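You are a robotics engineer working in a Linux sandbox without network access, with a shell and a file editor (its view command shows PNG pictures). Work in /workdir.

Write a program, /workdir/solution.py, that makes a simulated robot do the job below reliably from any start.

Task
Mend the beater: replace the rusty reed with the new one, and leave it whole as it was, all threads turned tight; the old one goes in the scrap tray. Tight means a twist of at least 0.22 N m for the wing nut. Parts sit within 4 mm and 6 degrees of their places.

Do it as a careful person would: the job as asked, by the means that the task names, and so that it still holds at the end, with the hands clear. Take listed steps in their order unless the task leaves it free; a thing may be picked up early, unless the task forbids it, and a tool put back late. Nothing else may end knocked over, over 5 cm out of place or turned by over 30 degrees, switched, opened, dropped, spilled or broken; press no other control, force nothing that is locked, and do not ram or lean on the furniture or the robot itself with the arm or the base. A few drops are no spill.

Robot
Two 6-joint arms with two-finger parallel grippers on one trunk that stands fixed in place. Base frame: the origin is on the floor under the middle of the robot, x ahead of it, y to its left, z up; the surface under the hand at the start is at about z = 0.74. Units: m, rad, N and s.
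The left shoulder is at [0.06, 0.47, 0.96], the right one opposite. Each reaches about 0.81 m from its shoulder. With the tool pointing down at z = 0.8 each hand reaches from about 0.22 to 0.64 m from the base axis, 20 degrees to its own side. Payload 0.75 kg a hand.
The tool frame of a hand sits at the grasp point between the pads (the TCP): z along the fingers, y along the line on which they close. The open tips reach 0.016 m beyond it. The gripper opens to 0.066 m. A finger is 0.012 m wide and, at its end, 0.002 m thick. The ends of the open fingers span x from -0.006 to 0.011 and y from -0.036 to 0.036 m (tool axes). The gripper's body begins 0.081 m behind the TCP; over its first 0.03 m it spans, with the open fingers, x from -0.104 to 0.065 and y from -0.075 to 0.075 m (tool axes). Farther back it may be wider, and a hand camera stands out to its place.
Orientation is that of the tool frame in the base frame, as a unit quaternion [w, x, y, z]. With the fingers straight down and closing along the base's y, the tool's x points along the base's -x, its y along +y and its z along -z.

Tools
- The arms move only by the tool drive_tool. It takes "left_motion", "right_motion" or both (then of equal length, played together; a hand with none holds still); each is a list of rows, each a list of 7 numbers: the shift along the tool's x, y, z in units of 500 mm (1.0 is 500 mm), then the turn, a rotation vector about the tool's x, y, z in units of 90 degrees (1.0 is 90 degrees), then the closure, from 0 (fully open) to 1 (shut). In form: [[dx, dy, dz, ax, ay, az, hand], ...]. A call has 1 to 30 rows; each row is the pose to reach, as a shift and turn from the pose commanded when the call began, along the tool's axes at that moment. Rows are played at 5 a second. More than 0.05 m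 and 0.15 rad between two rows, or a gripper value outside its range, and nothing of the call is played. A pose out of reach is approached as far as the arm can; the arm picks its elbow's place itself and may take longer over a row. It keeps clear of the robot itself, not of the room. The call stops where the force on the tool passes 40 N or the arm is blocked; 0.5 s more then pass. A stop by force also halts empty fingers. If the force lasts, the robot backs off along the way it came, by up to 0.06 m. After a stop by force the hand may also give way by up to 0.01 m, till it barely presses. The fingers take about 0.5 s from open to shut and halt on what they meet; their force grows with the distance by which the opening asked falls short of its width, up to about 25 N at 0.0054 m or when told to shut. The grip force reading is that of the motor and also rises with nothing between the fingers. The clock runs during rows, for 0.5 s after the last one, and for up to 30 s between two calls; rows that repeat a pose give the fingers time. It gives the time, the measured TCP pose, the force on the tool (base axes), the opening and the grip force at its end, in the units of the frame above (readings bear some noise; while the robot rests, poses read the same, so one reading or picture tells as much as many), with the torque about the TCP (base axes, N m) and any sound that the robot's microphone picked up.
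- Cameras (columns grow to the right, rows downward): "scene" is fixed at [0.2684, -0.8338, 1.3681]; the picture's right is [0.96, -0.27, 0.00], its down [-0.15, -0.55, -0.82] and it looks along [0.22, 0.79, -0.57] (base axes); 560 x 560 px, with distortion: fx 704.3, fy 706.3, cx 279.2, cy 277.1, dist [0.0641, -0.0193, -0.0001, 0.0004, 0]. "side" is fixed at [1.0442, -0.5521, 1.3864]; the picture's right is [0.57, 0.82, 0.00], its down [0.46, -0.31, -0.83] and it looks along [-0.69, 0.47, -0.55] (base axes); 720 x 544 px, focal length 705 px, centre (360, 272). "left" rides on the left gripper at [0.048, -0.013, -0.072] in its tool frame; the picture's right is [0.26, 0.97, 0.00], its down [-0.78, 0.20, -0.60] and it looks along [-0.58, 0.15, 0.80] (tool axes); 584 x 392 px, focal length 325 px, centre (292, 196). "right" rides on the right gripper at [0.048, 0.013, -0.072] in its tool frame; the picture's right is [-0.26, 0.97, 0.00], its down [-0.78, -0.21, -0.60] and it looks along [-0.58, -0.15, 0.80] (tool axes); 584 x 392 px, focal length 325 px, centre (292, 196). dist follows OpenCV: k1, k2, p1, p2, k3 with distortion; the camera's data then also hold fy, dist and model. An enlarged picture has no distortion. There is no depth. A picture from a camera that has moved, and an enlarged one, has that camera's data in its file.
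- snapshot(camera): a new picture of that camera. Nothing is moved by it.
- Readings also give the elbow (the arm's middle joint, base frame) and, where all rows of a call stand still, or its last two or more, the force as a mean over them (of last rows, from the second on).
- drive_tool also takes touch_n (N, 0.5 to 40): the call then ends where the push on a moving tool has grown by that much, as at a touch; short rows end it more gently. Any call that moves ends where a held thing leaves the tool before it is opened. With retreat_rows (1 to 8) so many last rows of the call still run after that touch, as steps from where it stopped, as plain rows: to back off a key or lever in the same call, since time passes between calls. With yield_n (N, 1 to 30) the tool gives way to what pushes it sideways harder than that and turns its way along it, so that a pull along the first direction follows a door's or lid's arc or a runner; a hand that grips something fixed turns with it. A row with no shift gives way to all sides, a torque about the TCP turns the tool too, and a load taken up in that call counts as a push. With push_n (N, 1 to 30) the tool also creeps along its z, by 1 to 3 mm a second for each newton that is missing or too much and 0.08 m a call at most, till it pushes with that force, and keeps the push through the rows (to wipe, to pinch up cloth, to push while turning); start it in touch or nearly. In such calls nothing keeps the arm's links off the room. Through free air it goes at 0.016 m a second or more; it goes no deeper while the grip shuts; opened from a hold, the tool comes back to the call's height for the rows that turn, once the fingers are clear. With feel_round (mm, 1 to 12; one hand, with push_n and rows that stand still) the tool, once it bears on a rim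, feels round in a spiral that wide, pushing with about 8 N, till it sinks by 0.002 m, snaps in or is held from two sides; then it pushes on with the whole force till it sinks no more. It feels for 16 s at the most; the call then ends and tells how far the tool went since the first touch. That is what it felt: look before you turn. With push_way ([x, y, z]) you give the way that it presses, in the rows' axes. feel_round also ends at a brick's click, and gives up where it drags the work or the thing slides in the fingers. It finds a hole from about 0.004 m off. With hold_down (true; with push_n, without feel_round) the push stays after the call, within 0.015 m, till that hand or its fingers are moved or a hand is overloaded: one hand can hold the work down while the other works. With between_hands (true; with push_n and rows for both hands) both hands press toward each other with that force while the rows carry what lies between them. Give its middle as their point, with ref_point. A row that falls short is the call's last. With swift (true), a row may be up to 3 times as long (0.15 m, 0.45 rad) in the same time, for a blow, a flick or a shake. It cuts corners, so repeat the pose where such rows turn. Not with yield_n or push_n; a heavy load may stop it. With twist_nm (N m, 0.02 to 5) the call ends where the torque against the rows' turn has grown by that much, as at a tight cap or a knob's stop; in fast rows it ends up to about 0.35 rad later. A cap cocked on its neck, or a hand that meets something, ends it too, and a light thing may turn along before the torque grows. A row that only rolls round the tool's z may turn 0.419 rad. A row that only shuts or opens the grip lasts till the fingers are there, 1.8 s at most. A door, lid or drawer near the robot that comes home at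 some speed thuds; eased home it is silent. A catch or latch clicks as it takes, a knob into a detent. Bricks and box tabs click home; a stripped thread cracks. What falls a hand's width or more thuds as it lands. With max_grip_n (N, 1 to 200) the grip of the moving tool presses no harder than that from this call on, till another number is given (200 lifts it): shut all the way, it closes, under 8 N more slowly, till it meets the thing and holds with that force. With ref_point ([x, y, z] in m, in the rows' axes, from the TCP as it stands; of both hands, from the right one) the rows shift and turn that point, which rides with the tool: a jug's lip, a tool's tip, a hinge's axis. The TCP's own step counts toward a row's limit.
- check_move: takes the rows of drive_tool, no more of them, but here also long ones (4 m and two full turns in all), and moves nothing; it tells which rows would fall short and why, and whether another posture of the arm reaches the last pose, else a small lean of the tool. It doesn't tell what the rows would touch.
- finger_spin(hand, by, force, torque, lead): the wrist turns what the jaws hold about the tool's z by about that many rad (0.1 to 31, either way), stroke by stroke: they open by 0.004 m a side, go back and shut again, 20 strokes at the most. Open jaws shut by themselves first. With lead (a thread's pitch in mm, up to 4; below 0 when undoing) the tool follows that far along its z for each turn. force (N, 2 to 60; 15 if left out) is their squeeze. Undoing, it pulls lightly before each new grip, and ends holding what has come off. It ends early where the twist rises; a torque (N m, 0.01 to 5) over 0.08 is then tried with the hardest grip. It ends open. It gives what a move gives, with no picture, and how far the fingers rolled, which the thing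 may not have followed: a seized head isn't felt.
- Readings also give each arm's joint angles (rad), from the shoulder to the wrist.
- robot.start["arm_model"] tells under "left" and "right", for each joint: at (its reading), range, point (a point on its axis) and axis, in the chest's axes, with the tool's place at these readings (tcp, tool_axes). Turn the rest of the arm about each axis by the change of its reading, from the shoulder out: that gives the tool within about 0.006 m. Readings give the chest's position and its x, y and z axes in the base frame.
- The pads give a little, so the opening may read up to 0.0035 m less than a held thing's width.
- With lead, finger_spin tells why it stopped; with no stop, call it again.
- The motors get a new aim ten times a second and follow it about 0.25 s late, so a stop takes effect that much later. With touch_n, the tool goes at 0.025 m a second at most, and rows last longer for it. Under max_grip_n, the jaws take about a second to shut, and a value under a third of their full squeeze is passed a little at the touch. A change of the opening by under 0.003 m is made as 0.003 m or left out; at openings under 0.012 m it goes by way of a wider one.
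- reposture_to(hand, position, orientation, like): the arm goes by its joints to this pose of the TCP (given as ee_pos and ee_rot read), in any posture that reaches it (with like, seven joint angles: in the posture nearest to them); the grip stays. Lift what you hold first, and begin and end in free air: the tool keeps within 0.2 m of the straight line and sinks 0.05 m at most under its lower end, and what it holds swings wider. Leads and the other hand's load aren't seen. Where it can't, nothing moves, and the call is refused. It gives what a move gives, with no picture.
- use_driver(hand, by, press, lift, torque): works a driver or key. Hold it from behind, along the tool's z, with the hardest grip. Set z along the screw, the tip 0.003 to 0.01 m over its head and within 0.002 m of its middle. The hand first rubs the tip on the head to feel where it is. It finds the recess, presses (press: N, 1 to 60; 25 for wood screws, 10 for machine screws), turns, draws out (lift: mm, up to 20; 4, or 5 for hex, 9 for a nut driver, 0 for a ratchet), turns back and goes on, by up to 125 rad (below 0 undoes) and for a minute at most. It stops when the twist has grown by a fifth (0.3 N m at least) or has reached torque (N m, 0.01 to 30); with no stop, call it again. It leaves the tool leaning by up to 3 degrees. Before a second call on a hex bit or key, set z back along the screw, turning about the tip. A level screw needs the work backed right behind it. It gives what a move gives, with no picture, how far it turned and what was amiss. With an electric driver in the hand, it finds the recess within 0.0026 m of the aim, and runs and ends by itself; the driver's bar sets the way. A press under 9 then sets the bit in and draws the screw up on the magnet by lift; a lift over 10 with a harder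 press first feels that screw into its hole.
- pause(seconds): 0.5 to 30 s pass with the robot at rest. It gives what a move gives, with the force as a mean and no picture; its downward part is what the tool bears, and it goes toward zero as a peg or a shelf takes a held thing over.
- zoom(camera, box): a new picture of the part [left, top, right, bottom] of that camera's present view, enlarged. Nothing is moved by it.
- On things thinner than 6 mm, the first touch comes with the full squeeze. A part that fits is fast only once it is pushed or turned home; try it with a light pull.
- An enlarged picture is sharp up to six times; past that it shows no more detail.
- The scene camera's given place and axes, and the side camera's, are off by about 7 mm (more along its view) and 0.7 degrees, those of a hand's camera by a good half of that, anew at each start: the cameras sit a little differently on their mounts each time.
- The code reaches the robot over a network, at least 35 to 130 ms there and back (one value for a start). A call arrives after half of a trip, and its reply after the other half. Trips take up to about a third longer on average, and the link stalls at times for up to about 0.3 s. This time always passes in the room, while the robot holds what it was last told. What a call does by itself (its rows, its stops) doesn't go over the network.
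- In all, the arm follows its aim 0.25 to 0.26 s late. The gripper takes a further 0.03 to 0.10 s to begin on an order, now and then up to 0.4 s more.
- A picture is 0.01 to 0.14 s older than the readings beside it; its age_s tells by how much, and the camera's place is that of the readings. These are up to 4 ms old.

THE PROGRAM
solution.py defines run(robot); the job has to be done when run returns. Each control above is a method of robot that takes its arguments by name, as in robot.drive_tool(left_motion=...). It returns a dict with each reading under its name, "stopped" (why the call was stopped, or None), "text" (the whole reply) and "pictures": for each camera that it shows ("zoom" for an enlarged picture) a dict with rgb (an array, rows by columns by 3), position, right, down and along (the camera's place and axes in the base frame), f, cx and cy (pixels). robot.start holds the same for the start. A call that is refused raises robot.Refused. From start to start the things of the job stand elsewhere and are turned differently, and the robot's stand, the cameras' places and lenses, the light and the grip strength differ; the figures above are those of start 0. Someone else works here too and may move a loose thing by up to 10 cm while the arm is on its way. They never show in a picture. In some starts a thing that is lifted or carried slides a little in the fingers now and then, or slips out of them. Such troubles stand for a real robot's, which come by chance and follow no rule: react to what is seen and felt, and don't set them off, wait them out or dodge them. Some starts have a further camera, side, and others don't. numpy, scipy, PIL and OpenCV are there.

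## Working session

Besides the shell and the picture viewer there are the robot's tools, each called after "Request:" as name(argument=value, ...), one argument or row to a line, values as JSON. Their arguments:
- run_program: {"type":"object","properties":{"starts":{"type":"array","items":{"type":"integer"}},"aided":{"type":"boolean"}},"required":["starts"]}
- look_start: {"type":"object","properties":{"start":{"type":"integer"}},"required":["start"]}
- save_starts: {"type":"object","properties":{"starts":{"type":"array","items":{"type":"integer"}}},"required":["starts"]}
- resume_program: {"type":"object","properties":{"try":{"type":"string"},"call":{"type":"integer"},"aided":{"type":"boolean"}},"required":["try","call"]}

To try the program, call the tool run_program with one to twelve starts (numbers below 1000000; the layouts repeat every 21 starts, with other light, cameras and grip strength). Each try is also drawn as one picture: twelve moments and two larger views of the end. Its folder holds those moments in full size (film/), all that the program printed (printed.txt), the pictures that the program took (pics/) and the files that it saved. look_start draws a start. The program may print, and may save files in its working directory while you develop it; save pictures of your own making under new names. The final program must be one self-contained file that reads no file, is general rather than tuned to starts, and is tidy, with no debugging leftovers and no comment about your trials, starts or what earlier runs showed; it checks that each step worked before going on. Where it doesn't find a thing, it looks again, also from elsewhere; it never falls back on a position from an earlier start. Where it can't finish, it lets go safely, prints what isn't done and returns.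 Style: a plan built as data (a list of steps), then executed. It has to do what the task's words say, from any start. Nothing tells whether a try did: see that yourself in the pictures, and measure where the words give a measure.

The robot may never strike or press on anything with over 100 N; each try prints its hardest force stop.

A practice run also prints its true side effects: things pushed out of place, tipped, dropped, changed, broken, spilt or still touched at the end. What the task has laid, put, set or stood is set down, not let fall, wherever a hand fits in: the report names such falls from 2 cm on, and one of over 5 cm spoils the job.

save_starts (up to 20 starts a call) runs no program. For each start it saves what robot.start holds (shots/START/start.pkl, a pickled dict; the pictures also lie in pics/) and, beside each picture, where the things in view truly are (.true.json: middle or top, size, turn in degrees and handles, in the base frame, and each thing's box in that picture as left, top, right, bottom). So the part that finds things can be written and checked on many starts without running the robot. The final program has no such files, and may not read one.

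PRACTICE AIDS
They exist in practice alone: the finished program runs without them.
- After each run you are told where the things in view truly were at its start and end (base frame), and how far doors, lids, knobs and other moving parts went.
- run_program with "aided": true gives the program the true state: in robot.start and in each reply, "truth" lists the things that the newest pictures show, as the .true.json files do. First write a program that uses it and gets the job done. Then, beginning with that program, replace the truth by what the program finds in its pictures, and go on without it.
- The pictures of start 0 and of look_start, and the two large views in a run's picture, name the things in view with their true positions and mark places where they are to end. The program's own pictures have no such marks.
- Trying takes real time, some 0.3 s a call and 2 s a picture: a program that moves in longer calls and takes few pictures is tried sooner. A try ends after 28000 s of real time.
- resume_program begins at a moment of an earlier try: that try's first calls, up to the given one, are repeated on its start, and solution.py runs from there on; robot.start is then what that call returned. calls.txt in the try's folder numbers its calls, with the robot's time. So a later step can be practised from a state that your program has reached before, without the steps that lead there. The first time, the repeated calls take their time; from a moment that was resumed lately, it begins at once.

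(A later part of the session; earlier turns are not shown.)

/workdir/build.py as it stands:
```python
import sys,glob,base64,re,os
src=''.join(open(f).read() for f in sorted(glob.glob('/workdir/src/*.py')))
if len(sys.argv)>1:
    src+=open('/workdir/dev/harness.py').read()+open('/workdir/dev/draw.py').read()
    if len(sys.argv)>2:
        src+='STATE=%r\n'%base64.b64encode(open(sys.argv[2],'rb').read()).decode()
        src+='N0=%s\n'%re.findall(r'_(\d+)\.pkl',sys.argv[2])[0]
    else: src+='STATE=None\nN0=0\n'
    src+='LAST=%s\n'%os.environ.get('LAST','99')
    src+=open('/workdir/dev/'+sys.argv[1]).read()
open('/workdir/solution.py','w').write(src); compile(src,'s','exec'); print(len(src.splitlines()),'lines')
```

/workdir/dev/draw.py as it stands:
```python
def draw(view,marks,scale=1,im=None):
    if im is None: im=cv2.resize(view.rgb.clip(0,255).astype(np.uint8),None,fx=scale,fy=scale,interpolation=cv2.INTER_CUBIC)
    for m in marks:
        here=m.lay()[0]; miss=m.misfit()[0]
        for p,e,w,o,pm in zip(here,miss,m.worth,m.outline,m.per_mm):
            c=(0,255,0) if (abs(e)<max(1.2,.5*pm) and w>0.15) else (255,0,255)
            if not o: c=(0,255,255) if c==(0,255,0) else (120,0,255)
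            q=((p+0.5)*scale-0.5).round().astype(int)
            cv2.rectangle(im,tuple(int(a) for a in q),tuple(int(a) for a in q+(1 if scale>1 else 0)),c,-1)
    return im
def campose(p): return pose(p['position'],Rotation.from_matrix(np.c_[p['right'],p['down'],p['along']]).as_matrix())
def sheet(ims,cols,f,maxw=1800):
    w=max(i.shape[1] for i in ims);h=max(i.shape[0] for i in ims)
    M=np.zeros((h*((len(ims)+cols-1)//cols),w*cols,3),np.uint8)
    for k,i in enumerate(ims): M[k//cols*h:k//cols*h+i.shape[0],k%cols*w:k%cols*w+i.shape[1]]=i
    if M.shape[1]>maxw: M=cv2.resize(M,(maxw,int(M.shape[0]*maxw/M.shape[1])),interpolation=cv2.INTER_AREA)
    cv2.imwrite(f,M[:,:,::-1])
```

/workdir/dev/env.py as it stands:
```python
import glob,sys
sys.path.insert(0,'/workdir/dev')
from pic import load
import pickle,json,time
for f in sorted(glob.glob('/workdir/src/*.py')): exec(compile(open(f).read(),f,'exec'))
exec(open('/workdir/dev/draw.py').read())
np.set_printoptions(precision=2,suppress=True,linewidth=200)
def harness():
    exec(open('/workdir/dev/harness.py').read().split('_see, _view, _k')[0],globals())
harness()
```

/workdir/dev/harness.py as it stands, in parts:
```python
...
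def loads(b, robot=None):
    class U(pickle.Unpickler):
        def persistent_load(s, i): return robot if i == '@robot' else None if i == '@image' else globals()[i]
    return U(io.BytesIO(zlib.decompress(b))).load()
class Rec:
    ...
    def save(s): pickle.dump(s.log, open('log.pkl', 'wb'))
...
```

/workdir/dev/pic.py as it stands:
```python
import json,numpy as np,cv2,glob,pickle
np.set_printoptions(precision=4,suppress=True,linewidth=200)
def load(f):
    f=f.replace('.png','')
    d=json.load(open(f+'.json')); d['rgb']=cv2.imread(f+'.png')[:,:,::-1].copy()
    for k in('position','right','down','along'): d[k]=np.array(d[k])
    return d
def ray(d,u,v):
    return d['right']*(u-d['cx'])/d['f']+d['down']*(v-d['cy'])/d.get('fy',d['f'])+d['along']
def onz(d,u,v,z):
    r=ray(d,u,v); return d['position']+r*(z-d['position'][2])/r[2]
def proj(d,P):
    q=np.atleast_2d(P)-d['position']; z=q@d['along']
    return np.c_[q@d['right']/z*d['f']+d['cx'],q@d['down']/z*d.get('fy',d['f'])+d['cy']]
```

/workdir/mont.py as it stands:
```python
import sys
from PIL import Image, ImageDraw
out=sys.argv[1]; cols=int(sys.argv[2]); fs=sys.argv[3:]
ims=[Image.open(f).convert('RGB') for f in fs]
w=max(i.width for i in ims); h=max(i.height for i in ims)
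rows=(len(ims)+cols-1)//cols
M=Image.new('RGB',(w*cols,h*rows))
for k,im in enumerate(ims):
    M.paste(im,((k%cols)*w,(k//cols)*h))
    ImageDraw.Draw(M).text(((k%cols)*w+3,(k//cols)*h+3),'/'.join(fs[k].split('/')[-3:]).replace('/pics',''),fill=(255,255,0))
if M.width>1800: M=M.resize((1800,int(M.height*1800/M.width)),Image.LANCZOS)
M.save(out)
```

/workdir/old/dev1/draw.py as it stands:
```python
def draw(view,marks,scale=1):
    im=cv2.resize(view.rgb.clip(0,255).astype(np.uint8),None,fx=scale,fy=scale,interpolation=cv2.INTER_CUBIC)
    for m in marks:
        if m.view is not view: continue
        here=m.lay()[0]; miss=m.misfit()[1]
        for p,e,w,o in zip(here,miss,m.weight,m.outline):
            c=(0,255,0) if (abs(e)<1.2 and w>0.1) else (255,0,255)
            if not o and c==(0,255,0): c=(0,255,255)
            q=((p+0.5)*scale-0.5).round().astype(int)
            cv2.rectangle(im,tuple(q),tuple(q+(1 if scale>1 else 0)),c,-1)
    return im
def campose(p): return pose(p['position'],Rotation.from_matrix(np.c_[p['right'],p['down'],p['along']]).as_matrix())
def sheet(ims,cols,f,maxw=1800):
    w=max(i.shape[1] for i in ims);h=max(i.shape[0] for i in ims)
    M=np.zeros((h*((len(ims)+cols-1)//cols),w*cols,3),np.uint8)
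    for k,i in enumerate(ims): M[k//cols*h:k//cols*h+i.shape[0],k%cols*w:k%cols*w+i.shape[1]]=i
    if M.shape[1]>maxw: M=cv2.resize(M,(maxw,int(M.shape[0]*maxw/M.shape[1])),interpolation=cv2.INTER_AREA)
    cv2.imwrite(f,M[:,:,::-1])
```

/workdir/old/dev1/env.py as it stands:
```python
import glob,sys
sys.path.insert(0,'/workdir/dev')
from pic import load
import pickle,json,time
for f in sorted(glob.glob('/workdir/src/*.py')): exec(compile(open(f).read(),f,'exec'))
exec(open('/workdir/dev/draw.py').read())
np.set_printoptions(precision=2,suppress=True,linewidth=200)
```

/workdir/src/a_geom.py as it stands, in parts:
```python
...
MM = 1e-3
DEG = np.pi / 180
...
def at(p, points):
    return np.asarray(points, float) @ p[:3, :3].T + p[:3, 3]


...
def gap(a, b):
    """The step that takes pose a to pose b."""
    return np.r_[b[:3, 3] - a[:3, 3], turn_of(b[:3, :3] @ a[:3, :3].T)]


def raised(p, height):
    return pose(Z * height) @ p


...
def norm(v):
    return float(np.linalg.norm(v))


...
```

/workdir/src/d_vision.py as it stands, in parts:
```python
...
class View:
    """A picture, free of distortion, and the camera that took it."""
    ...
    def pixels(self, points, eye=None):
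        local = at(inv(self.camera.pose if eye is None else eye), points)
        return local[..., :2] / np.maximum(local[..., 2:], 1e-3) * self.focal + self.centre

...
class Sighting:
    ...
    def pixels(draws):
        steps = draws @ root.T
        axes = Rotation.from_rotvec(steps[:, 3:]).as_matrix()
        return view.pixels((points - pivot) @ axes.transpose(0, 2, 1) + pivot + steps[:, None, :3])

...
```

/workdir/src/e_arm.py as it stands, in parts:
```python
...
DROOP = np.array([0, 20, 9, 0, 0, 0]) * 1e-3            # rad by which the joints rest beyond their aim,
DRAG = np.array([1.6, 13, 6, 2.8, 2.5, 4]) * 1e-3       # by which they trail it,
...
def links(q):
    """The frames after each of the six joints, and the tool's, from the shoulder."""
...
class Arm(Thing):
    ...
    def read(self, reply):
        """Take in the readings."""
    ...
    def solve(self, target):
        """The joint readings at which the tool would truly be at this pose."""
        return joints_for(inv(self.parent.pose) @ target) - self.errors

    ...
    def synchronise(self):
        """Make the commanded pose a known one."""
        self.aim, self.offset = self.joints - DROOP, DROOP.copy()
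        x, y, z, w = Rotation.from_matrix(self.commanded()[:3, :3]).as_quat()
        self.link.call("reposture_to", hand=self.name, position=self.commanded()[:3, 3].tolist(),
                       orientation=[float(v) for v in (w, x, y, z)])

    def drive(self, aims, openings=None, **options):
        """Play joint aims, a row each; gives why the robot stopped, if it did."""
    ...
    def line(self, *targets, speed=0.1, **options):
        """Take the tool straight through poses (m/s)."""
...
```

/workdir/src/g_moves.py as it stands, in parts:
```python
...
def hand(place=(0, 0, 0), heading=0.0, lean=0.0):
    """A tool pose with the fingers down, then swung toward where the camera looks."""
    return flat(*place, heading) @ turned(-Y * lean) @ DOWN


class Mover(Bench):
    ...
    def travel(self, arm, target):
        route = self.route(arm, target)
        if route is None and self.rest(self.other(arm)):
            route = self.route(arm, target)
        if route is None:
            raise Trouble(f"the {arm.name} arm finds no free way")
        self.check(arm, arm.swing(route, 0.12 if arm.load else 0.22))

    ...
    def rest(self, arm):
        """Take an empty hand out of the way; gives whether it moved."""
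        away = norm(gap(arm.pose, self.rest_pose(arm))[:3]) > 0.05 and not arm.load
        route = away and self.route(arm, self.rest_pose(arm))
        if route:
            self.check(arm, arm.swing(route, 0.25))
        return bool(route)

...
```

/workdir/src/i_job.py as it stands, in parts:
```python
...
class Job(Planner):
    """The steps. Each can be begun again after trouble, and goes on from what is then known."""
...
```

```bash
cd /workdir && grep -n 'see02[27]\|see031\|see032' runs/014_start6/sees.txt | cut -c1-200 | head -40; ls runs/014_start6/v*.png | tr '\n' ' '; python mont.py /tmp/m.png 2 runs/014_start6/v0227.png runs/014_start6/v0228.png runs/014_start6/v0274.png runs/014_start6/v0275.png
```

```text
4:see0221_004 right reed block ok=True n=54 share=0.71 surprise=2.8 moved=[ 0.04  2.06  0.17  0.1  -0.02  0.18] prior=[1.28 1.26 0.59 0.15 0.13 0.43] 0.3s
5:see0221_005 right new reed ok=True n=57 share=0.96 surprise=0.3 moved=[-0.13  0.88 -0.03  0.36  0.23 -0.11] prior=[1.88 2.14 1.05 1.66 1.66 1.66] 0.4s
6:see0223_006 right beater ok=True n=24 share=0.88 surprise=0.6 moved=[ 0.21  0.8   0.43  0.07 -0.04  0.12] prior=[1.56 1.56 0.89 0.16 0.17 0.3 ] 0.3s
7:see0223_007 right new reed ok=True n=56 share=0.98 surprise=0.9 moved=[ 0.2   0.03 -0.01  0.   -0.42 -0.02] prior=[0.48 1.4  0.99 1.02 0.64 0.47] 0.4s
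8:see0227_008 right beater ok=True n=67 share=1.00 surprise=0.3 moved=[-0.23  0.39  0.23  0.05  0.03  0.07] prior=[1.11 1.25 0.8  0.14 0.16 0.3 ] 0.0s
9:see0227_009 right new reed ok=True n=56 share=0.91 surprise=0.2 moved=[-0.04  0.05  0.03  0.05 -0.08  0.15] prior=[0.48 1.29 0.93 0.81 0.46 0.42] 0.4s
10:see0228_010 left  beater ok=True n=212 share=0.98 surprise=11.4 moved=[ 3.63 -1.35  3.04 -0.17 -0.44 -0.11] prior=[1.44 1.75 1.17 0.19 0.17 0.27] 0.6s
11:see0228_011 left  new reed ok=True n=91 share=0.82 surprise=0.0 moved=[-0.    0.06 -0.09  0.02  0.01 -0.01] prior=[0.44 1.35 1.02 0.69 0.27 0.3 ] 0.4s
28:see0270_028 right beater ok=True n=70 share=1.00 surprise=0.2 moved=[-0.09  0.17  0.08  0.01  0.01  0.1 ] prior=[0.8  0.88 0.59 0.11 0.14 0.24] 0.0s
29:see0270_029 right new reed ok=True n=57 share=1.00 surprise=0.1 moved=[ 0.04 -0.94  1.5  -0.63 -0.01 -0.05] prior=[ 3.1  15.49  8.84  6.06  2.87  2.87] 0.4s
30:see0271_030 left  beater ok=True n=199 share=0.96 surprise=0.2 moved=[ 0.04  0.1  -0.02  0.02 -0.01 -0.05] prior=[0.46 0.52 0.23 0.07 0.09 0.17] 0.1s
31:see0271_031 left  new reed ok=True n=95 share=0.91 surprise=0.1 moved=[-0.23  3.08 -1.47  0.37  0.32 -0.14] prior=[ 2.18 16.76  8.98  6.16  2.04  2.04] 0.4s
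32:see0274_032 right beater ok=True n=64 share=0.98 surprise=0.1 moved=[ 0.2   0.03  0.11  0.01 -0.   -0.03] prior=[0.91 0.98 0.72 0.12 0.15 0.25] 0.0s
33:see0274_033 right new reed ok=True n=55 share=1.00 surprise=0.0 moved=[ 0.03 -0.8   1.26 -0.6   0.01 -0.11] prior=[3.09 9.77 8.89 6.06 2.82 2.72] 0.4s
34:see0275_034 left  beater ok=True n=89 share=0.99 surprise=0.2 moved=[-0.08 -0.02  0.07 -0.02  0.01  0.04] prior=[0.48 0.57 0.25 0.07 0.08 0.17] 0.1s
35:see0275_035 left  new reed ok=True n=80 share=0.89 surprise=0.2 moved=[-0.1  -3.65 -1.21  0.37  0.04 -0.04] prior=[ 2.2  11.45  9.    6.12  2.04  2.04] 0.5s
48:see0311_048 right beater ok=True n=64 share=1.00 surprise=0.1 moved=[ 0.18 -0.04 -0.01 -0.   -0.01 -0.04] prior=[0.74 1.1  0.59 0.13 0.14 0.24] 0.0s
49:see0311_049 right new reed ok=True n=58 share=1.00 surprise=0.1 moved=[-0.02 -0.83 -0.38 -0.89 -0.12  0.08] prior=[2.19 8.82 8.76 6.02 2.05 2.04] 0.4s
50:see0312_050 left  beater ok=True n=88 share=0.95 surprise=0.1 moved=[-0.05 -0.12  0.08 -0.01 -0.   -0.  ] prior=[0.49 0.66 0.42 0.09 0.1  0.18] 0.1s
51:see0312_051 left  new reed ok=True n=105 share=0.96 surprise=4.5 moved=[-0.19 -0.2  -0.37  0.59  0.22 -0.04] prior=[0.39 6.47 1.78 1.23 0.35 0.37] 0.4s
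52:see0314_052 right beater ok=True n=61 share=1.00 surprise=0.1 moved=[-0.21 -0.01 -0.02 -0.    0.    0.03] prior=[0.64 1.09 0.52 0.13 0.13 0.24] 0.0s
53:see0314_053 right new reed ok=True n=30 share=0.97 surprise=0.4 moved=[ 0.1   0.12 -0.04  0.1  -0.13 -0.11] prior=[0.47 1.04 0.52 0.46 0.43 0.37] 0.0s
54:see0315_054 left  beater ok=True n=89 share=0.98 surprise=0.4 moved=[ 0.15  0.15  0.06 -0.   -0.01 -0.  ] prior=[0.4  0.56 0.29 0.08 0.09 0.17] 0.1s
55:see0315_055 left  new reed ok=True n=73 share=0.89 surprise=0.8 moved=[-0.06  0.26  0.19  0.3   0.02  0.04] prior=[0.53 0.52 0.54 0.35 0.38 0.29] 0.0s
56:see0319_056 right beater ok=True n=161 share=0.89 surprise=1.0 moved=[-0.2  -0.96 -0.53 -0.12  0.04  0.03] prior=[0.76 1.08 0.69 0.14 0.15 0.15] 0.0s
57:see0319_057 right new reed ok=True n=129 share=0.87 surprise=0.1 moved=[ 0.07 -0.1  -0.06 -0.38 -0.12  0.05] prior=[1.66 1.72 3.01 1.5  1.5  1.56] 0.4s
58:see0320_058 left  beater ok=True n=87 share=0.93 surprise=0.1 moved=[ 0.04 -0.05  0.07 -0.01 -0.    0.  ] prior=[0.3  0.31 0.32 0.08 0.09 0.12] 0.0s
59:see0320_059 left  new reed ok=True n=95 share=0.93 surprise=0.8 moved=[ 0.04  0.61 -1.25  0.66  0.17  0.14] prior=[1.19 1.56 1.42 0.95 0.82 0.24] 0.4s
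60:see0323_060 left  cap ok=True n=111 share=1.00 surprise=0.2 moved=[-0.32  0.27 -0.15  0.04  0.03 -0.05] prior=[1.03 1.51 0.66 0.15 0.14 0.21] 0.4s
61:see0325_061 left  cap ok=True n=135 share=1.00 surprise=0.4 moved=[ 0.12  0.27 -0.18  0.05  0.   -0.02] prior=[0.57 0.94 0.59 0.14 0.13 0.14] 0.0s
62:see0327_062 left  cap ok=True n=129 share=1.00 surprise=0.9 moved=[-0.25  0.2  -0.22  0.06  0.02 -0.03] prior=[0.37 0.82 0.43 0.11 0.12 0.11] 0.0s
runs/014_start6/v0208.png runs/014_start6/v0210.png runs/014_start6/v0212.png runs/014_start6/v0221.png runs/014_start6/v0223.png runs/014_start6/v0227.png runs/014_start6/v0228.png runs/014_start6/v0237.png runs/014_start6/v0238.png runs/014_start6/v0247.png runs/014_start6/v0248.png runs/014_start6/v0257.png runs/014_start6/v0258.png runs/014_start6/v0267.png runs/014_start6/v0268.png runs/014_start6/v0270.png runs/014_start6/v0271.png runs/014_start6/v0274.png runs/014_start6/v0275.png runs/014_start6/v0284.png runs/014_start6/v0285.png runs/014_start6/v0291.png runs/014_start6/v0292.png runs/014_start6/v0301.png runs/014_start6/v0302.png runs/014_start6/v0311.png runs/014_start6/v0312.png runs/014_start6/v0314.png runs/014_start6/v0315.png runs/014_start6/v0319.png runs/014_start6/v0320.png runs/014_start6/v0323.png runs/014_start6/v0325.png runs/014_start6/v0327.png runs/014_start6/v0333.png runs/014_start6/v0335.png runs/014_start6/v0339.png runs/014_start6/v0340.png runs/014_start6/v0349.png runs/014_start6/v0350.png runs/014_start6/v0359.png runs/014_start6/v0360.png runs/014_start6/v0369.png runs/014_start6/v0370.png runs/014_start6/v0379.png runs/014_start6/v0380.png runs/014_start6/v0390.png runs/014_start6/v0391.png runs/014_start6/v0393.png runs/014_start6/v0394.png runs/014_start6/v0403.png runs/014_start6/v0404.png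 runs/014_start6/v0406.png runs/014_start6/v0407.png runs/014_start6/v0409.png runs/014_start6/v0410.png runs/014_start6/v0412.png runs/014_start6/v0413.png runs/014_start6/v0422.png runs/014_start6/v0423.png runs/014_start6/v0427.png runs/014_start6/v0428.png runs/014_start6/v0430.png runs/014_start6/v0431.png runs/014_start6/v0434.png runs/014_start6/v0435.png runs/014_start6/v0442.png runs/014_start6/v0443.png runs/014_start6/v0447.png runs/014_start6/v0448.png runs/014_start6/v0450.png runs/014_start6/v0451.png runs/014_start6/v0455.png runs/014_start6/v0456.png 
```

View /tmp/m.png

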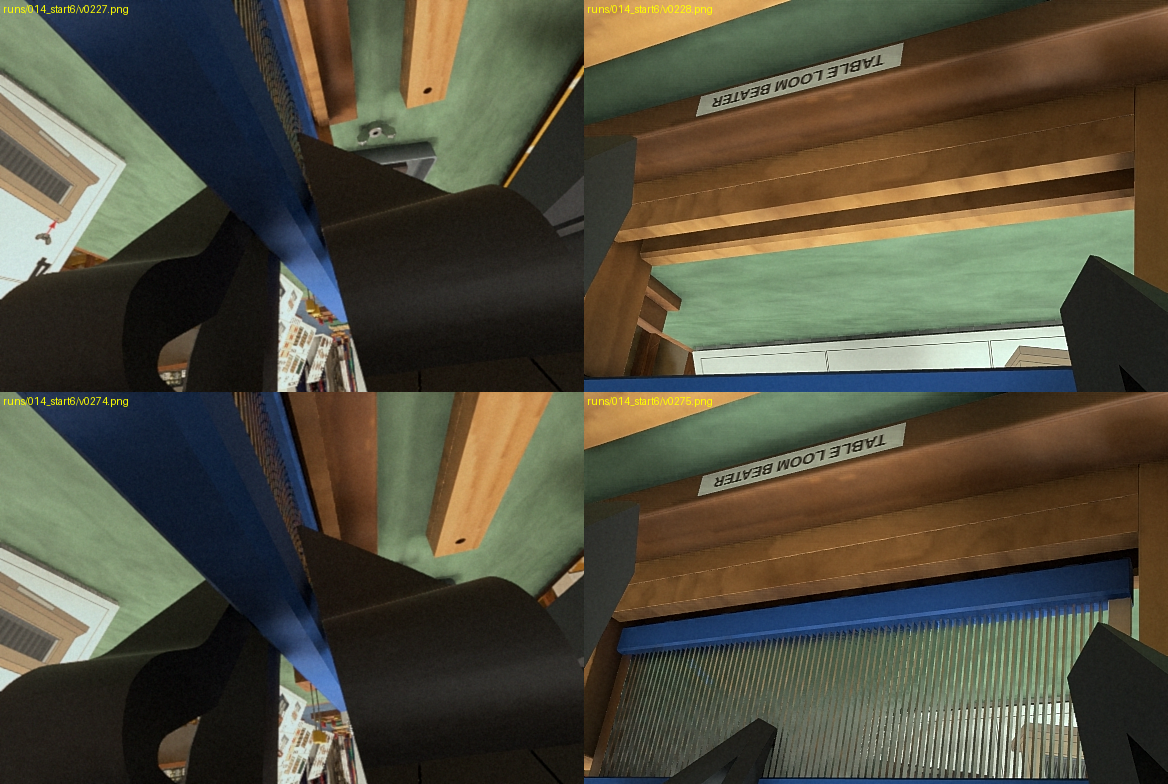

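```bash
cd /workdir && cat dev/replay.py | head -30; cat > /tmp/a4.py <<'E'
exec(open('/workdir/dev/env.py').read())
import glob
def getview(d,n,last=True):
    f=sorted(glob.glob(f'{d}/see{n:04d}_*.pkl'))[-1]; b,cam,th=loads(open(f,'rb').read())
    _,focal,centre=pickle.load(open(f'{d}/v{n:04d}.pkl','rb'))
    v=View(dict(f=focal[0],fy=focal[1],cx=centre[0]+.5,cy=centre[1]+.5,rgb=cv2.imread(f'{d}/v{n:04d}.png')[:,:,::-1]),cam); return b,v
def rect(v,p,xs,ys,z,s=10):
    gx,gy=np.meshgrid(np.arange(xs[0]*s,xs[1]*s)/s,np.arange(ys[0]*s,ys[1]*s)/s)
    im=v.read(v.pixels(at(p,np.dstack([gx,gy,gx*0+z])*MM))).clip(0,255).astype(np.uint8).copy()
    for x in range(xs[0],xs[1],1): cv2.line(im,((x-xs[0])*s,0),((x-xs[0])*s,20 if x%5==0 else 8),(255,0,0) if x==0 else (255,255,255),1)
    return im
if __name__=='__main__':
    d='/workdir/runs/014_start6'
    b,v=getview(d,228); ims=[rect(v,b.frame.pose,(-25,25),(70,120),42.5)]
    b,v=getview(d,325); ims+=[rect(v,b.cap.pose,(-25,25),(s*129-25,s*129+25),24) for s in(1,-1)]
    sheet(ims,3,'/tmp/m.png')
    ims=[cv2.imread(f'{d}/v{n:04d}.png')[:,:,::-1] for n in (339,340,409,410,447,448)]
    sheet(ims,2,'/tmp/m2.png')
E
python /tmp/a4.py
```

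```text
exec(open('/workdir/dev/env.py').read())
import os
class R: pass
def start_of(run):
    n=int(run.split('start')[1]); r=R(); r.start=pickle.load(open(f'/workdir/shots/{n}/start.pkl','rb')); return r
def pictures(run):
    """(call, reply, picture) along a logged run"""
    L=pickle.load(open(run+'/log.pkl','rb')); fs=[f for f in sorted(glob.glob(run+'/pics/*.png')) if '/000_' not in f]; k=0
    for n,name,a,r in L:
        p=None
        if name in('snapshot','zoom') and k<len(fs): p=load(fs[k]); p['camera']=a['camera']; k+=1
        yield n,r,p
```

View /tmp/m.png

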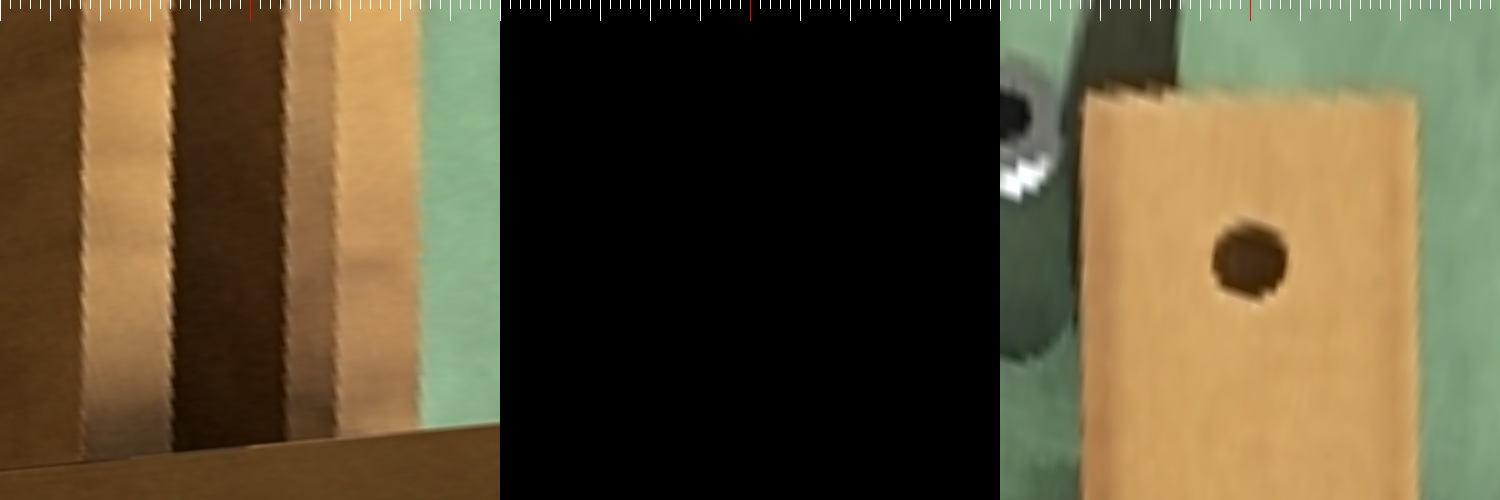

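View /tmp/m2.png

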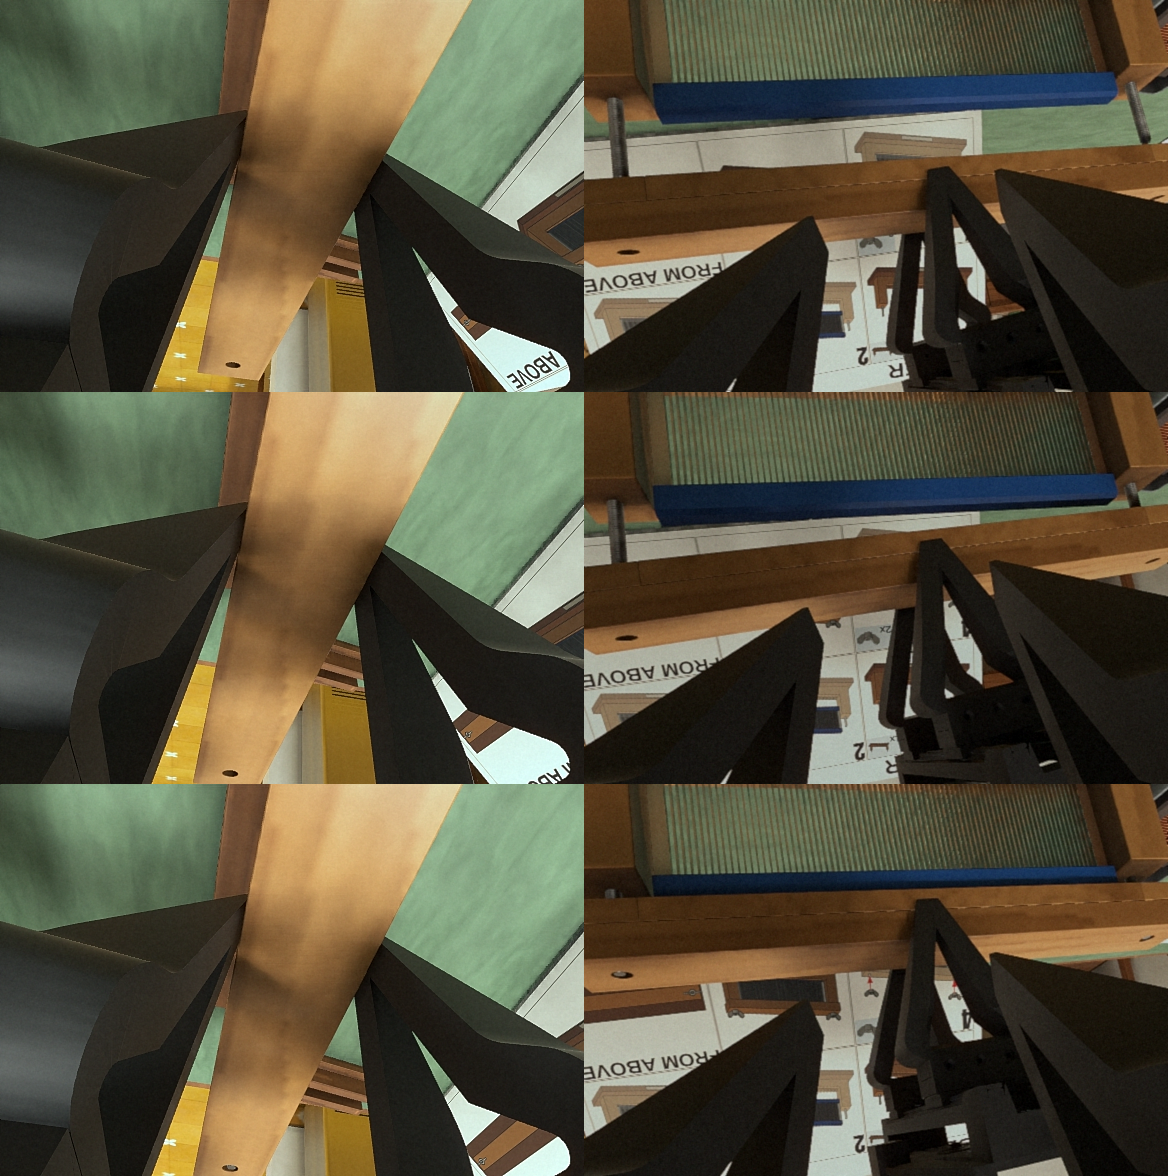

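```bash
cd /workdir && cat > dev/rel.py <<'E'
# load's true offset from the beater along a log
import pickle,sys,numpy as np
np.set_printoptions(precision=1,suppress=True,linewidth=220)
L=pickle.load(open(sys.argv[1]+'/log.pkl','rb')); a,z=int(sys.argv[2]),int(sys.argv[3]); name=sys.argv[4]; B=None; out=[]
for n,tool,k,r in L:
    for t in r.get('truth',[]):
        if t['name']=='loom beater': B=t
    if not a<=n<=z: continue
    if tool!='drive_tool': out.append('|'); continue
    s='left' if 'left_motion' in k else 'right'
    c=[t for t in r['truth'] if t['name']==name]
    if not c or B is None: out.append(f'{n}?'); continue
    t=min(c,key=lambda t:np.linalg.norm(np.array(t['centre'])-r[s+'_ee_pos'])); d=(np.array(t['centre'])-B['centre'])*1e3
    y=np.radians(B['yaw']+90); d[:2]=np.array([[np.cos(y),np.sin(y)],[-np.sin(y),np.cos(y)]])@d[:2]
    out.append(f"{n}{s[0]}{len(k[s+'_motion'])}({d[0]:.0f},{d[1]:.0f},{d[2]+73:.0f};{(t['yaw']-B['yaw']+90)%180-90:.0f}/{t['tilt']})"+('STOP' if r['stopped'] else '')+(r.get('heard') or ''))
print(' '.join(out))
E
python dev/rel.py runs/014_start6 334 456 'reed cap'; grep 'cap ok' runs/014_start6/sees.txt | cut -c1-170 | sed -n '6,70p' | awk '{$2="";$3="";$4="";print}' | cut -c1-150 | head -40
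```

```text
334l20(-0,1,171;0/0) | 336l2(-1,1,169;-1/0) 337r20(-1,1,170;-1/0) 338l3(1,1,166;-2/0) | | 341l2(-5,4,159;-4/1) 342l2(-7,6,160;-4/1) 343l2(-5,4,160;-4/1) 344l2(-7,6,160;-4/2) 345l2(-6,5,161;-4/1) 346l2(-4,4,162;-4/1) 347l2(-5,5,162;-4/1) 348l2(-5,6,162;-4/1) | | 351l2(-2,1,163;0/1) 352l2(-2,1,163;0/1) 353l2(0,0,163;0/1) 354l2(1,1,164;0/2) 355l2(-1,2,161;0/1) 356l2(-2,1,161;0/1) 357l2(-1,1,161;0/1) 358l2(-1,1,161;0/1) | | 361l2(-1,1,162;-1/2) 362l2(-0,2,161;0/2) 363l2(-2,1,159;-1/1) 364l2(-2,2,161;-1/1) 365l2(-1,3,161;0/2) 366l2(1,1,162;0/2) 367l2(-2,2,162;-1/2) 368l2(-1,-0,163;-1/2) | | 371l2(-1,1,163;-1/2) 372l2(-3,2,163;-1/2) 373l2(-1,-0,163;-1/3) 374l2(-2,2,163;0/2) 375l2(-1,1,163;-1/2) 376l2(-2,2,163;-1/2) 377l2(-3,1,163;-1/2) 378l2(-2,2,163;-1/2) | | 381l2(-1,1,164;0/3) 382l2(0,0,159;-1/3) 383l2(-1,2,159;-1/1) 384l2(-2,1,162;0/1) 385l2(-0,1,165;-1/2) 386l2(-1,1,163;0/2) 387l2(-0,2,163;-1/2) 388l2(-0,1,163;-1/2) 389l7(-1,-0,155;-1/1) | | 392l3(-1,1,165;0/0) | | 395l2(-1,1,164;-1/0) 396l2(-1,1,163;0/0) 397l2(-0,1,162;-1/0) 398l2(-0,1,161;0/0) 399l2(0,0,162;0/0) 400l2(0,0,162;-1/0) 401l2(-1,1,162;0/0) 402l2(0,0,161;0/0) | | 405l2(-1,-0,161;0/0) | | 408l6(-2,1,152;0/3) | | 411l3(-1,1,164;0/0) | | 414l2(0,0,162;-1/0) 415l2(0,0,162;0/0) 416l2(-0,1,159;0/0) 417l2(-1,2,163;0/1) 418l2(-1,-2,162;0/0) 419l2(1,1,162;-1/1) 420l2(-2,1,162;0/1) 421l2(-1,1,163;0/0) | | 424l2(1,0,163;0/1) 425l2(-1,-0,162;0/0) 426l2(-1,1,162;0/0) | | 429l6(-1,1,149;0/0) | | 432l5(-1,1,140;0/0) 433l2(-0,1,139;0/0) | | 436l2(-0,1,136;0/0) 437l2(-0,1,136;0/0) 438l2(-0,1,136;0/0) 439l2(-0,1,135;0/0) 440l2(-0,1,136;-1/0) 441l2(-0,1,135;-1/0) | | 444l2(-0,1,135;-1/1) 445l2(-0,1,135;-1/1) 446l2(-0,1,135;-1/1) | | 449l7(-0,1,123;0/0) | | 452l2(-0,1,123;0/0) 453l3(-0,1,123;0/0) 454l7(-0,1,123;0/0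) | |
see0339_067    n=122 share=1.00 surprise=0.0 moved=[-0.03 0.14 0.02 -0.02 0.08 -0. ] prior=[0.45 2.28 0.66 0.58 1.02 0.34] 0.4s
see0340_069    n=121 share=0.98 surprise=5.7 moved=[ 1.34 -0.32 1.77 -0.18 -0. -0.01] prior=[1.07 1.96 0.88 0.36 0.76 0.25] 0.4s
see0349_071    n=121 share=0.99 surprise=0.0 moved=[-0. -0.21 -0.07 -0.03 -0.03 0. ] prior=[0.3 1.3 0.44 0.44 0.56 0.32] 0.0s
see0350_073    n=122 share=1.00 surprise=2.0 moved=[-0.01 -0.16 -0.57 -0.2 -0.11 0.03] prior=[0.46 1.58 0.6 0.21 0.48 0.23] 0.4s
see0359_075    n=121 share=0.99 surprise=0.0 moved=[ 0.02 -0.01 0.03 0.02 -0. -0.02] prior=[0.28 0.76 0.42 0.42 0.52 0.32] 0.0s
see0360_077    n=121 share=1.00 surprise=0.1 moved=[ 0.03 -0.04 -0.11 -0. 0.01 -0.02] prior=[0.43 0.66 0.55 0.19 0.44 0.19] 0.0s
see0369_079    n=122 share=1.00 surprise=0.0 moved=[ 0.01 0.04 0.01 -0. -0.01 -0. ] prior=[0.27 0.67 0.4 0.42 0.51 0.32] 0.0s
see0370_081    n=118 share=0.99 surprise=0.0 moved=[ 0.03 -0.01 -0.05 -0.02 0.02 -0.02] prior=[0.42 0.64 0.54 0.19 0.44 0.18] 0.0s
see0379_083    n=120 share=0.96 surprise=0.0 moved=[-0. 0.04 0.01 -0.01 0.01 -0.01] prior=[0.27 0.65 0.4 0.42 0.52 0.32] 0.0s
see0380_085    n=118 share=0.98 surprise=0.1 moved=[ 0.13 0.11 0.05 -0.04 -0. -0. ] prior=[0.63 0.77 0.55 0.19 0.45 0.19] 0.0s
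see0390_087    n=122 share=0.96 surprise=3.3 moved=[-0.01 -0.08 0.13 -0.71 -0.01 -0.05] prior=[0.27 0.6 0.4 0.42 0.51 0.32] 0.0s
see0391_089    n=125 share=0.98 surprise=1.4 moved=[ 0.09 -0.02 -0.14 -0.19 0.02 -0. ] prior=[0.4 0.54 0.55 0.17 0.44 0.19] 0.0s
see0393_091    n=121 share=0.99 surprise=0.0 moved=[ 0. 0.04 0.04 -0.04 -0.01 0. ] prior=[0.27 0.61 0.4 0.42 0.51 0.32] 0.0s
see0394_093    n=118 share=0.95 surprise=0.3 moved=[-0.01 -0.29 0.02 -0.06 0.05 -0.02] prior=[0.38 0.63 0.46 0.17 0.44 0.18] 0.0s
see0403_095    n=121 share=0.98 surprise=0.0 moved=[ 0. 0.05 0.04 0.02 -0.02 0. ] prior=[0.27 0.58 0.39 0.42 0.51 0.32] 0.0s
see0404_097    n=121 share=0.99 surprise=0.6 moved=[-0.01 -0.19 -0.22 0.04 0.06 -0.05] prior=[0.37 0.58 0.48 0.17 0.44 0.18] 0.0s
see0406_099    n=121 share=0.99 surprise=0.0 moved=[-0.01 0.04 0.05 -0.01 0. 0.01] prior=[0.27 0.56 0.39 0.42 0.51 0.32] 0.0s
see0407_101    n=119 share=0.99 surprise=0.5 moved=[ 0.02 -0.12 0.12 -0.01 -0.01 -0.02] prior=[0.36 0.43 0.34 0.15 0.43 0.17] 0.0s
see0409_103    n=102 share=0.99 surprise=0.2 moved=[-0.02 -0.32 0.02 -2.75 0.03 0.03] prior=[0.8 6.09 8.99 6.01 2.07 2.03] 0.4s
see0410_105    n=135 share=0.99 surprise=0.4 moved=[ 0.01 -0.34 -0.34 -0.23 0.18 -0.07] prior=[0.73 6.01 0.85 0.49 1.67 0.22] 0.5s
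see0412_107    n=100 share=1.00 surprise=0.3 moved=[-0.01 -0. 0.14 -0.17 -0.04 0.05] prior=[0.31 0.71 0.43 0.42 0.57 0.32] 0.0s
see0413_109    n=118 share=0.97 surprise=0.5 moved=[-0.02 -0.05 0.24 -0.13 0.1 -0.02] prior=[0.39 0.62 0.51 0.29 0.54 0.18] 0.0s
see0422_111    n=101 share=1.00 surprise=0.0 moved=[-0.01 0. 0.03 0.01 -0.02 0.01] prior=[0.28 0.61 0.42 0.42 0.53 0.32] 0.0s
see0423_113    n=121 share=0.98 surprise=0.3 moved=[ 0.01 0.06 0.24 -0. 0.02 -0. ] prior=[0.37 0.57 0.51 0.29 0.5 0.18] 0.0s
see0427_115    n=101 share=0.98 surprise=0.0 moved=[-0.01 -0. 0. 0.04 -0.01 0.01] prior=[0.27 0.56 0.41 0.42 0.53 0.32] 0.0s
see0428_117    n=120 share=0.98 surprise=0.1 moved=[ 0.01 0.1 -0.04 0.02 0.02 0. ] prior=[0.36 0.48 0.41 0.29 0.49 0.18] 0.0s
see0430_119    n=100 share=0.98 surprise=0.0 moved=[-0. 0. 0.05 -0.07 -0.02 0.02] prior=[0.27 0.54 0.41 0.42 0.53 0.32] 0.0s
see0431_121    n=136 share=1.00 surprise=0.9 moved=[ 0.02 -0.31 -0.21 -0.16 -0.04 -0.06] prior=[0.36 0.47 0.43 0.29 0.49 0.18] 0.0s
see0434_123    n=100 share=1.00 surprise=0.0 moved=[-0.01 -0. 0.02 0.02 -0.01 0.01] prior=[0.27 0.53 0.4 0.42 0.52 0.32] 0.0s
see0435_125    n=152 share=0.97 surprise=1.2 moved=[ 0.11 -0.01 0.39 -0.02 -0.13 -0.02] prior=[0.37 0.47 0.42 0.29 0.49 0.17] 0.0s
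see0442_127    n=101 share=1.00 surprise=0.0 moved=[-0.01 -0. -0.03 -0.02 0.01 0.06] prior=[0.27 0.55 0.4 0.42 0.54 0.32] 0.0s
see0443_129    n=156 share=1.00 surprise=0.2 moved=[ 0.06 -0.13 -0.08 -0.03 -0.12 -0.05] prior=[0.36 0.54 0.38 0.29 0.51 0.16] 0.0s
see0447_131    n=101 share=1.00 surprise=0.0 moved=[-0.01 -0. -0.02 0.03 0. 0.05] prior=[0.27 0.56 0.39 0.42 0.53 0.32] 0.0s
see0448_133    n=155 share=1.00 surprise=0.4 moved=[-0.01 -0.03 -0.12 0.08 -0.1 -0. ] prior=[0.34 0.55 0.36 0.29 0.5 0.16] 0.0s
see0450_135    n=101 share=1.00 surprise=1.8 moved=[ 0.02 -0.02 0.04 -0.14 0.02 0.4 ] prior=[0.27 0.58 0.39 0.42 0.53 0.32] 0.0s
see0451_137    n=157 share=0.97 surprise=0.2 moved=[ 0.02 -0. 0.02 0.11 -0.05 -0.01] prior=[0.35 0.56 0.42 0.3 0.5 0.16] 0.0s
see0455_138    n=208 share=0.95 surprise=2.2 moved=[ 0.62 0.76 0.15 -0.05 0.08 0.5 ] prior=[22.02 22.02 0.59 0.14 0.13 7. ] 0.6s
see0456_139    n=209 share=0.89 surprise=1.6 moved=[-0.2 -1.33 0.08 0. -0.01 0.01] prior=[0.81 1.22 0.26 0.06 0.08 0.19] 0.1s
```

```bash
cd /workdir && cat > dev/e5.py <<'E'
def run(robot):
    R=Rec(robot); job=Job(R); rng=np.random.default_rng(1)
    for a in job.arms: a.synchronise()
    for a in job.arms: job.rest(a)
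    for arm,tgt in ((job.left,hand((.38,.03,.97),-90*DEG,12*DEG)),(job.right,hand((.36,-.12,.97),0,0))):
        job.travel(arm,tgt); q=arm.solve(tgt); up=arm.solve(raised(tgt,.012))-q
        print(arm.name,'q',q,'up',up*1e3)
        for extra,nd in ((0.012,3),(0.025,5),(0.012,8)):
            d=np.where(np.abs(up)>extra,up,np.where(up>=0,extra,-extra))+np.where(up>=0,1,-1)*DRAG*2
            res=[]
            for i in range(6):
                aim=q-DROOP+rng.normal(size=6)*0.002
                arm.drive([aim+d]*2+[aim+d*(1-(k+1)/nd) for k in range(nd)]+[aim])
                f=links(arm.joints)[-1]; g=links(aim)[-1]
                res.append(np.r_[(arm.joints-aim)*1e3,gap(g,f)[:3]*1e3])
            res=np.array(res); print(extra,nd,'mean',res.mean(0),'sd',res[1:].std(0))
        job.rest(arm)
    R.save()
E
python build.py e5.py
```

```text
1760 lines
```

Request:
run_program(
  starts=[6,19],
  aided=true,
)

```text
start 6: the program ran to its end; ended at 105 s after 44 calls; force stops 0; side effects: none; picture: runs/015_start6/film.png
truly, at the start (base frame, m): new reed middle [0.47, -0.188, 0.795], turned -10.0 degrees; reed cap middle [0.41, 0.045, 0.863], turned -90.0 degrees; wing nut middle [0.41, 0.174, 0.885], turned -90.0 degrees; wing nut middle [0.41, -0.084, 0.885], turned -90.0 degrees; rusty reed middle [0.41, 0.045, 0.815], turned -90.0 degrees; scrap top [0.425, 0.321, 0.744], turned -101.0 degrees; loom beater middle [0.41, 0.045, 0.813], turned -90.0 degrees; reed block middle [0.47, -0.188, 0.754], turned -100.0 degrees; scrap tray middle [0.425, 0.321, 0.752], turned -101.0 degrees; beater leaflet middle [0.72, -0.021, 0.873], turned -87.0 degrees; wick pin middle [0.491, 0.491, 0.811], turned -90.0 degrees
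truly, at the end (base frame, m): new reed middle [0.47, -0.188, 0.795], turned -10.0 degrees; reed cap middle [0.41, 0.045, 0.863], turned -90.0 degrees; wing nut middle [0.41, 0.174, 0.885], turned -90.0 degrees; wing nut middle [0.41, -0.084, 0.885], turned -90.0 degrees; rusty reed middle [0.41, 0.045, 0.815], turned -90.0 degrees; scrap top [0.425, 0.321, 0.744], turned -101.0 degrees; wick pin middle [0.491, 0.491, 0.811], turned -90.0 degrees; wick pin middle [0.491, 0.539, 0.811], turned -90.0 degrees; star knob middle [0.39, 0.48, 0.75], turned -90.0 degrees; scrap tray middle [0.425, 0.321, 0.752], turned -101.0 degrees; star knob middle [0.39, 0.55, 0.75], turned -90.0 degrees; wick bar middle [0.27, 0.585, 0.746], turned -90.0 degrees; pin block middle [0.49, 0.515, 0.762], turned -90.0 degrees; reed block middle [0.47, -0.188, 0.754], turned -100.0 degrees
left q [-0.89  0.57  1.05 -0.13  1.36  0.69] up [  0.    -1.68 -37.16   1.02  38.5   -5.25]
0.012 3 mean [ 2.72  2.26  8.97  3.3  -0.45 -0.61  0.63  2.59 -4.32] sd [ 1.63  5.33 11.07  2.41  7.88  2.85  0.66  1.    0.68]
0.025 5 mean [ 2.24  6.63  2.44  3.25  3.3  -2.65  0.84  1.88 -4.64] sd [2.58 2.36 5.34 3.04 4.6  2.44 0.7  0.76 0.47]
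0.012 8 mean [ 1.51  5.97  2.75  4.29  3.34 -3.54  0.61  1.85 -4.41] sd [0.97 2.36 3.56 1.02 2.41 2.63 0.21 0.77 1.22]
right q [ 0.86  0.37  1.36 -0.    1.41  0.86] up [  0.    -6.05 -31.01   0.    37.06   0.  ]
0.012 3 mean [ 3.57  2.54  3.8   4.37 -0.9   3.48 -2.35  1.12 -2.32] sd [2.45 1.22 0.69 1.   2.86 1.7  0.88 0.71 0.67]
0.025 5 mean [ 4.3   4.05  1.11  2.89  1.52  4.52 -2.26  1.29 -2.22] sd [1.13 3.   4.25 1.03 3.5  3.33 0.57 0.4  0.21]
0.012 8 mean [ 2.85  4.98  4.28  2.1  -0.54  2.28 -1.85  0.51 -3.59] sd [1.93 2.2  4.16 2.82 2.94 3.5  0.72 0.28 1.19]

start 19: the program ran to its end; ended at 102 s after 44 calls; force stops 0; side effects: none; picture: runs/015_start19/film.png
truly, at the start (base frame, m): new reed middle [0.408, -0.256, 0.795], turned 4.0 degrees; reed cap middle [0.46, -0.055, 0.863], turned -90.0 degrees; wing nut middle [0.46, 0.074, 0.885], turned -90.0 degrees; wing nut middle [0.46, -0.184, 0.885], turned -90.0 degrees; rusty reed middle [0.46, -0.055, 0.815], turned -90.0 degrees; scrap top [0.432, 0.236, 0.744], turned -92.0 degrees; loom beater middle [0.46, -0.055, 0.813], turned -90.0 degrees; reed block middle [0.408, -0.256, 0.754], turned -86.0 degrees; scrap tray middle [0.432, 0.236, 0.752], turned -92.0 degrees; beater leaflet middle [0.713, -0.068, 0.873], turned -93.0 degrees
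truly, at the end (base frame, m): new reed middle [0.408, -0.256, 0.795], turned 4.0 degrees; reed cap middle [0.46, -0.055, 0.863], turned -90.0 degrees; wing nut middle [0.46, 0.074, 0.885], turned -90.0 degrees; wing nut middle [0.46, -0.184, 0.885], turned -90.0 degrees; rusty reed middle [0.46, -0.055, 0.815], turned -90.0 degrees; scrap top [0.432, 0.236, 0.744], turned -92.0 degrees; wick pin middle [0.541, 0.391, 0.811], turned -90.0 degrees; wick pin middle [0.541, 0.439, 0.811], turned -90.0 degrees; wick bar middle [0.32, 0.485, 0.746], turned -90.0 degrees; star knob middle [0.44, 0.38, 0.75], turned -90.0 degrees; reed block middle [0.408, -0.256, 0.754], turned -86.0 degrees; star knob middle [0.44, 0.45, 0.75], turned -90.0 degrees; scrap tray middle [0.432, 0.236, 0.752], turned -92.0 degrees; pin block middle [0.54, 0.415, 0.762], turned -90.0 degrees
left q [-0.89  0.57  1.05 -0.13  1.36  0.69] up [  0.    -1.68 -37.16   1.02  38.5   -5.25]
0.012 3 mean [ 1.65  6.09  2.22  5.12  4.48 -2.61  0.73  2.08 -4.35] sd [1.21 2.09 5.47 1.6  5.66 2.6  0.17 0.55 0.87]
0.025 5 mean [ 2.67  3.35  7.37  3.25 -0.09  0.51  0.78  2.35 -4.39] sd [1.42 2.   4.95 2.34 2.87 1.77 0.7  0.47 0.58]
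0.012 8 mean [ 3.76  4.79  6.06  3.15  0.74 -1.37  1.32  2.59 -4.76] sd [0.86 1.84 1.83 1.36 2.3  0.86 0.33 0.25 0.53]
right q [ 0.86  0.37  1.36 -0.    1.41  0.86] up [  0.    -6.05 -31.01   0.    37.06   0.  ]
0.012 3 mean [ 1.24  3.07  5.1   2.78  0.18  0.32 -1.63 -0.18 -2.97] sd [0.9  2.63 3.57 1.4  2.36 1.67 0.75 0.32 0.25]
0.025 5 mean [ 2.54  5.76  2.28  2.33  1.91  3.35 -1.77  0.45 -3.36] sd [0.51 3.62 3.38 0.99 1.55 1.03 0.61 0.3  0.72]
0.012 8 mean [ 2.36  2.34  6.51  2.27 -2.33  3.28 -1.85  0.21 -3.04] sd [1.07 2.65 3.17 1.35 2.8  1.87 0.42 0.13 0.6 ]
```

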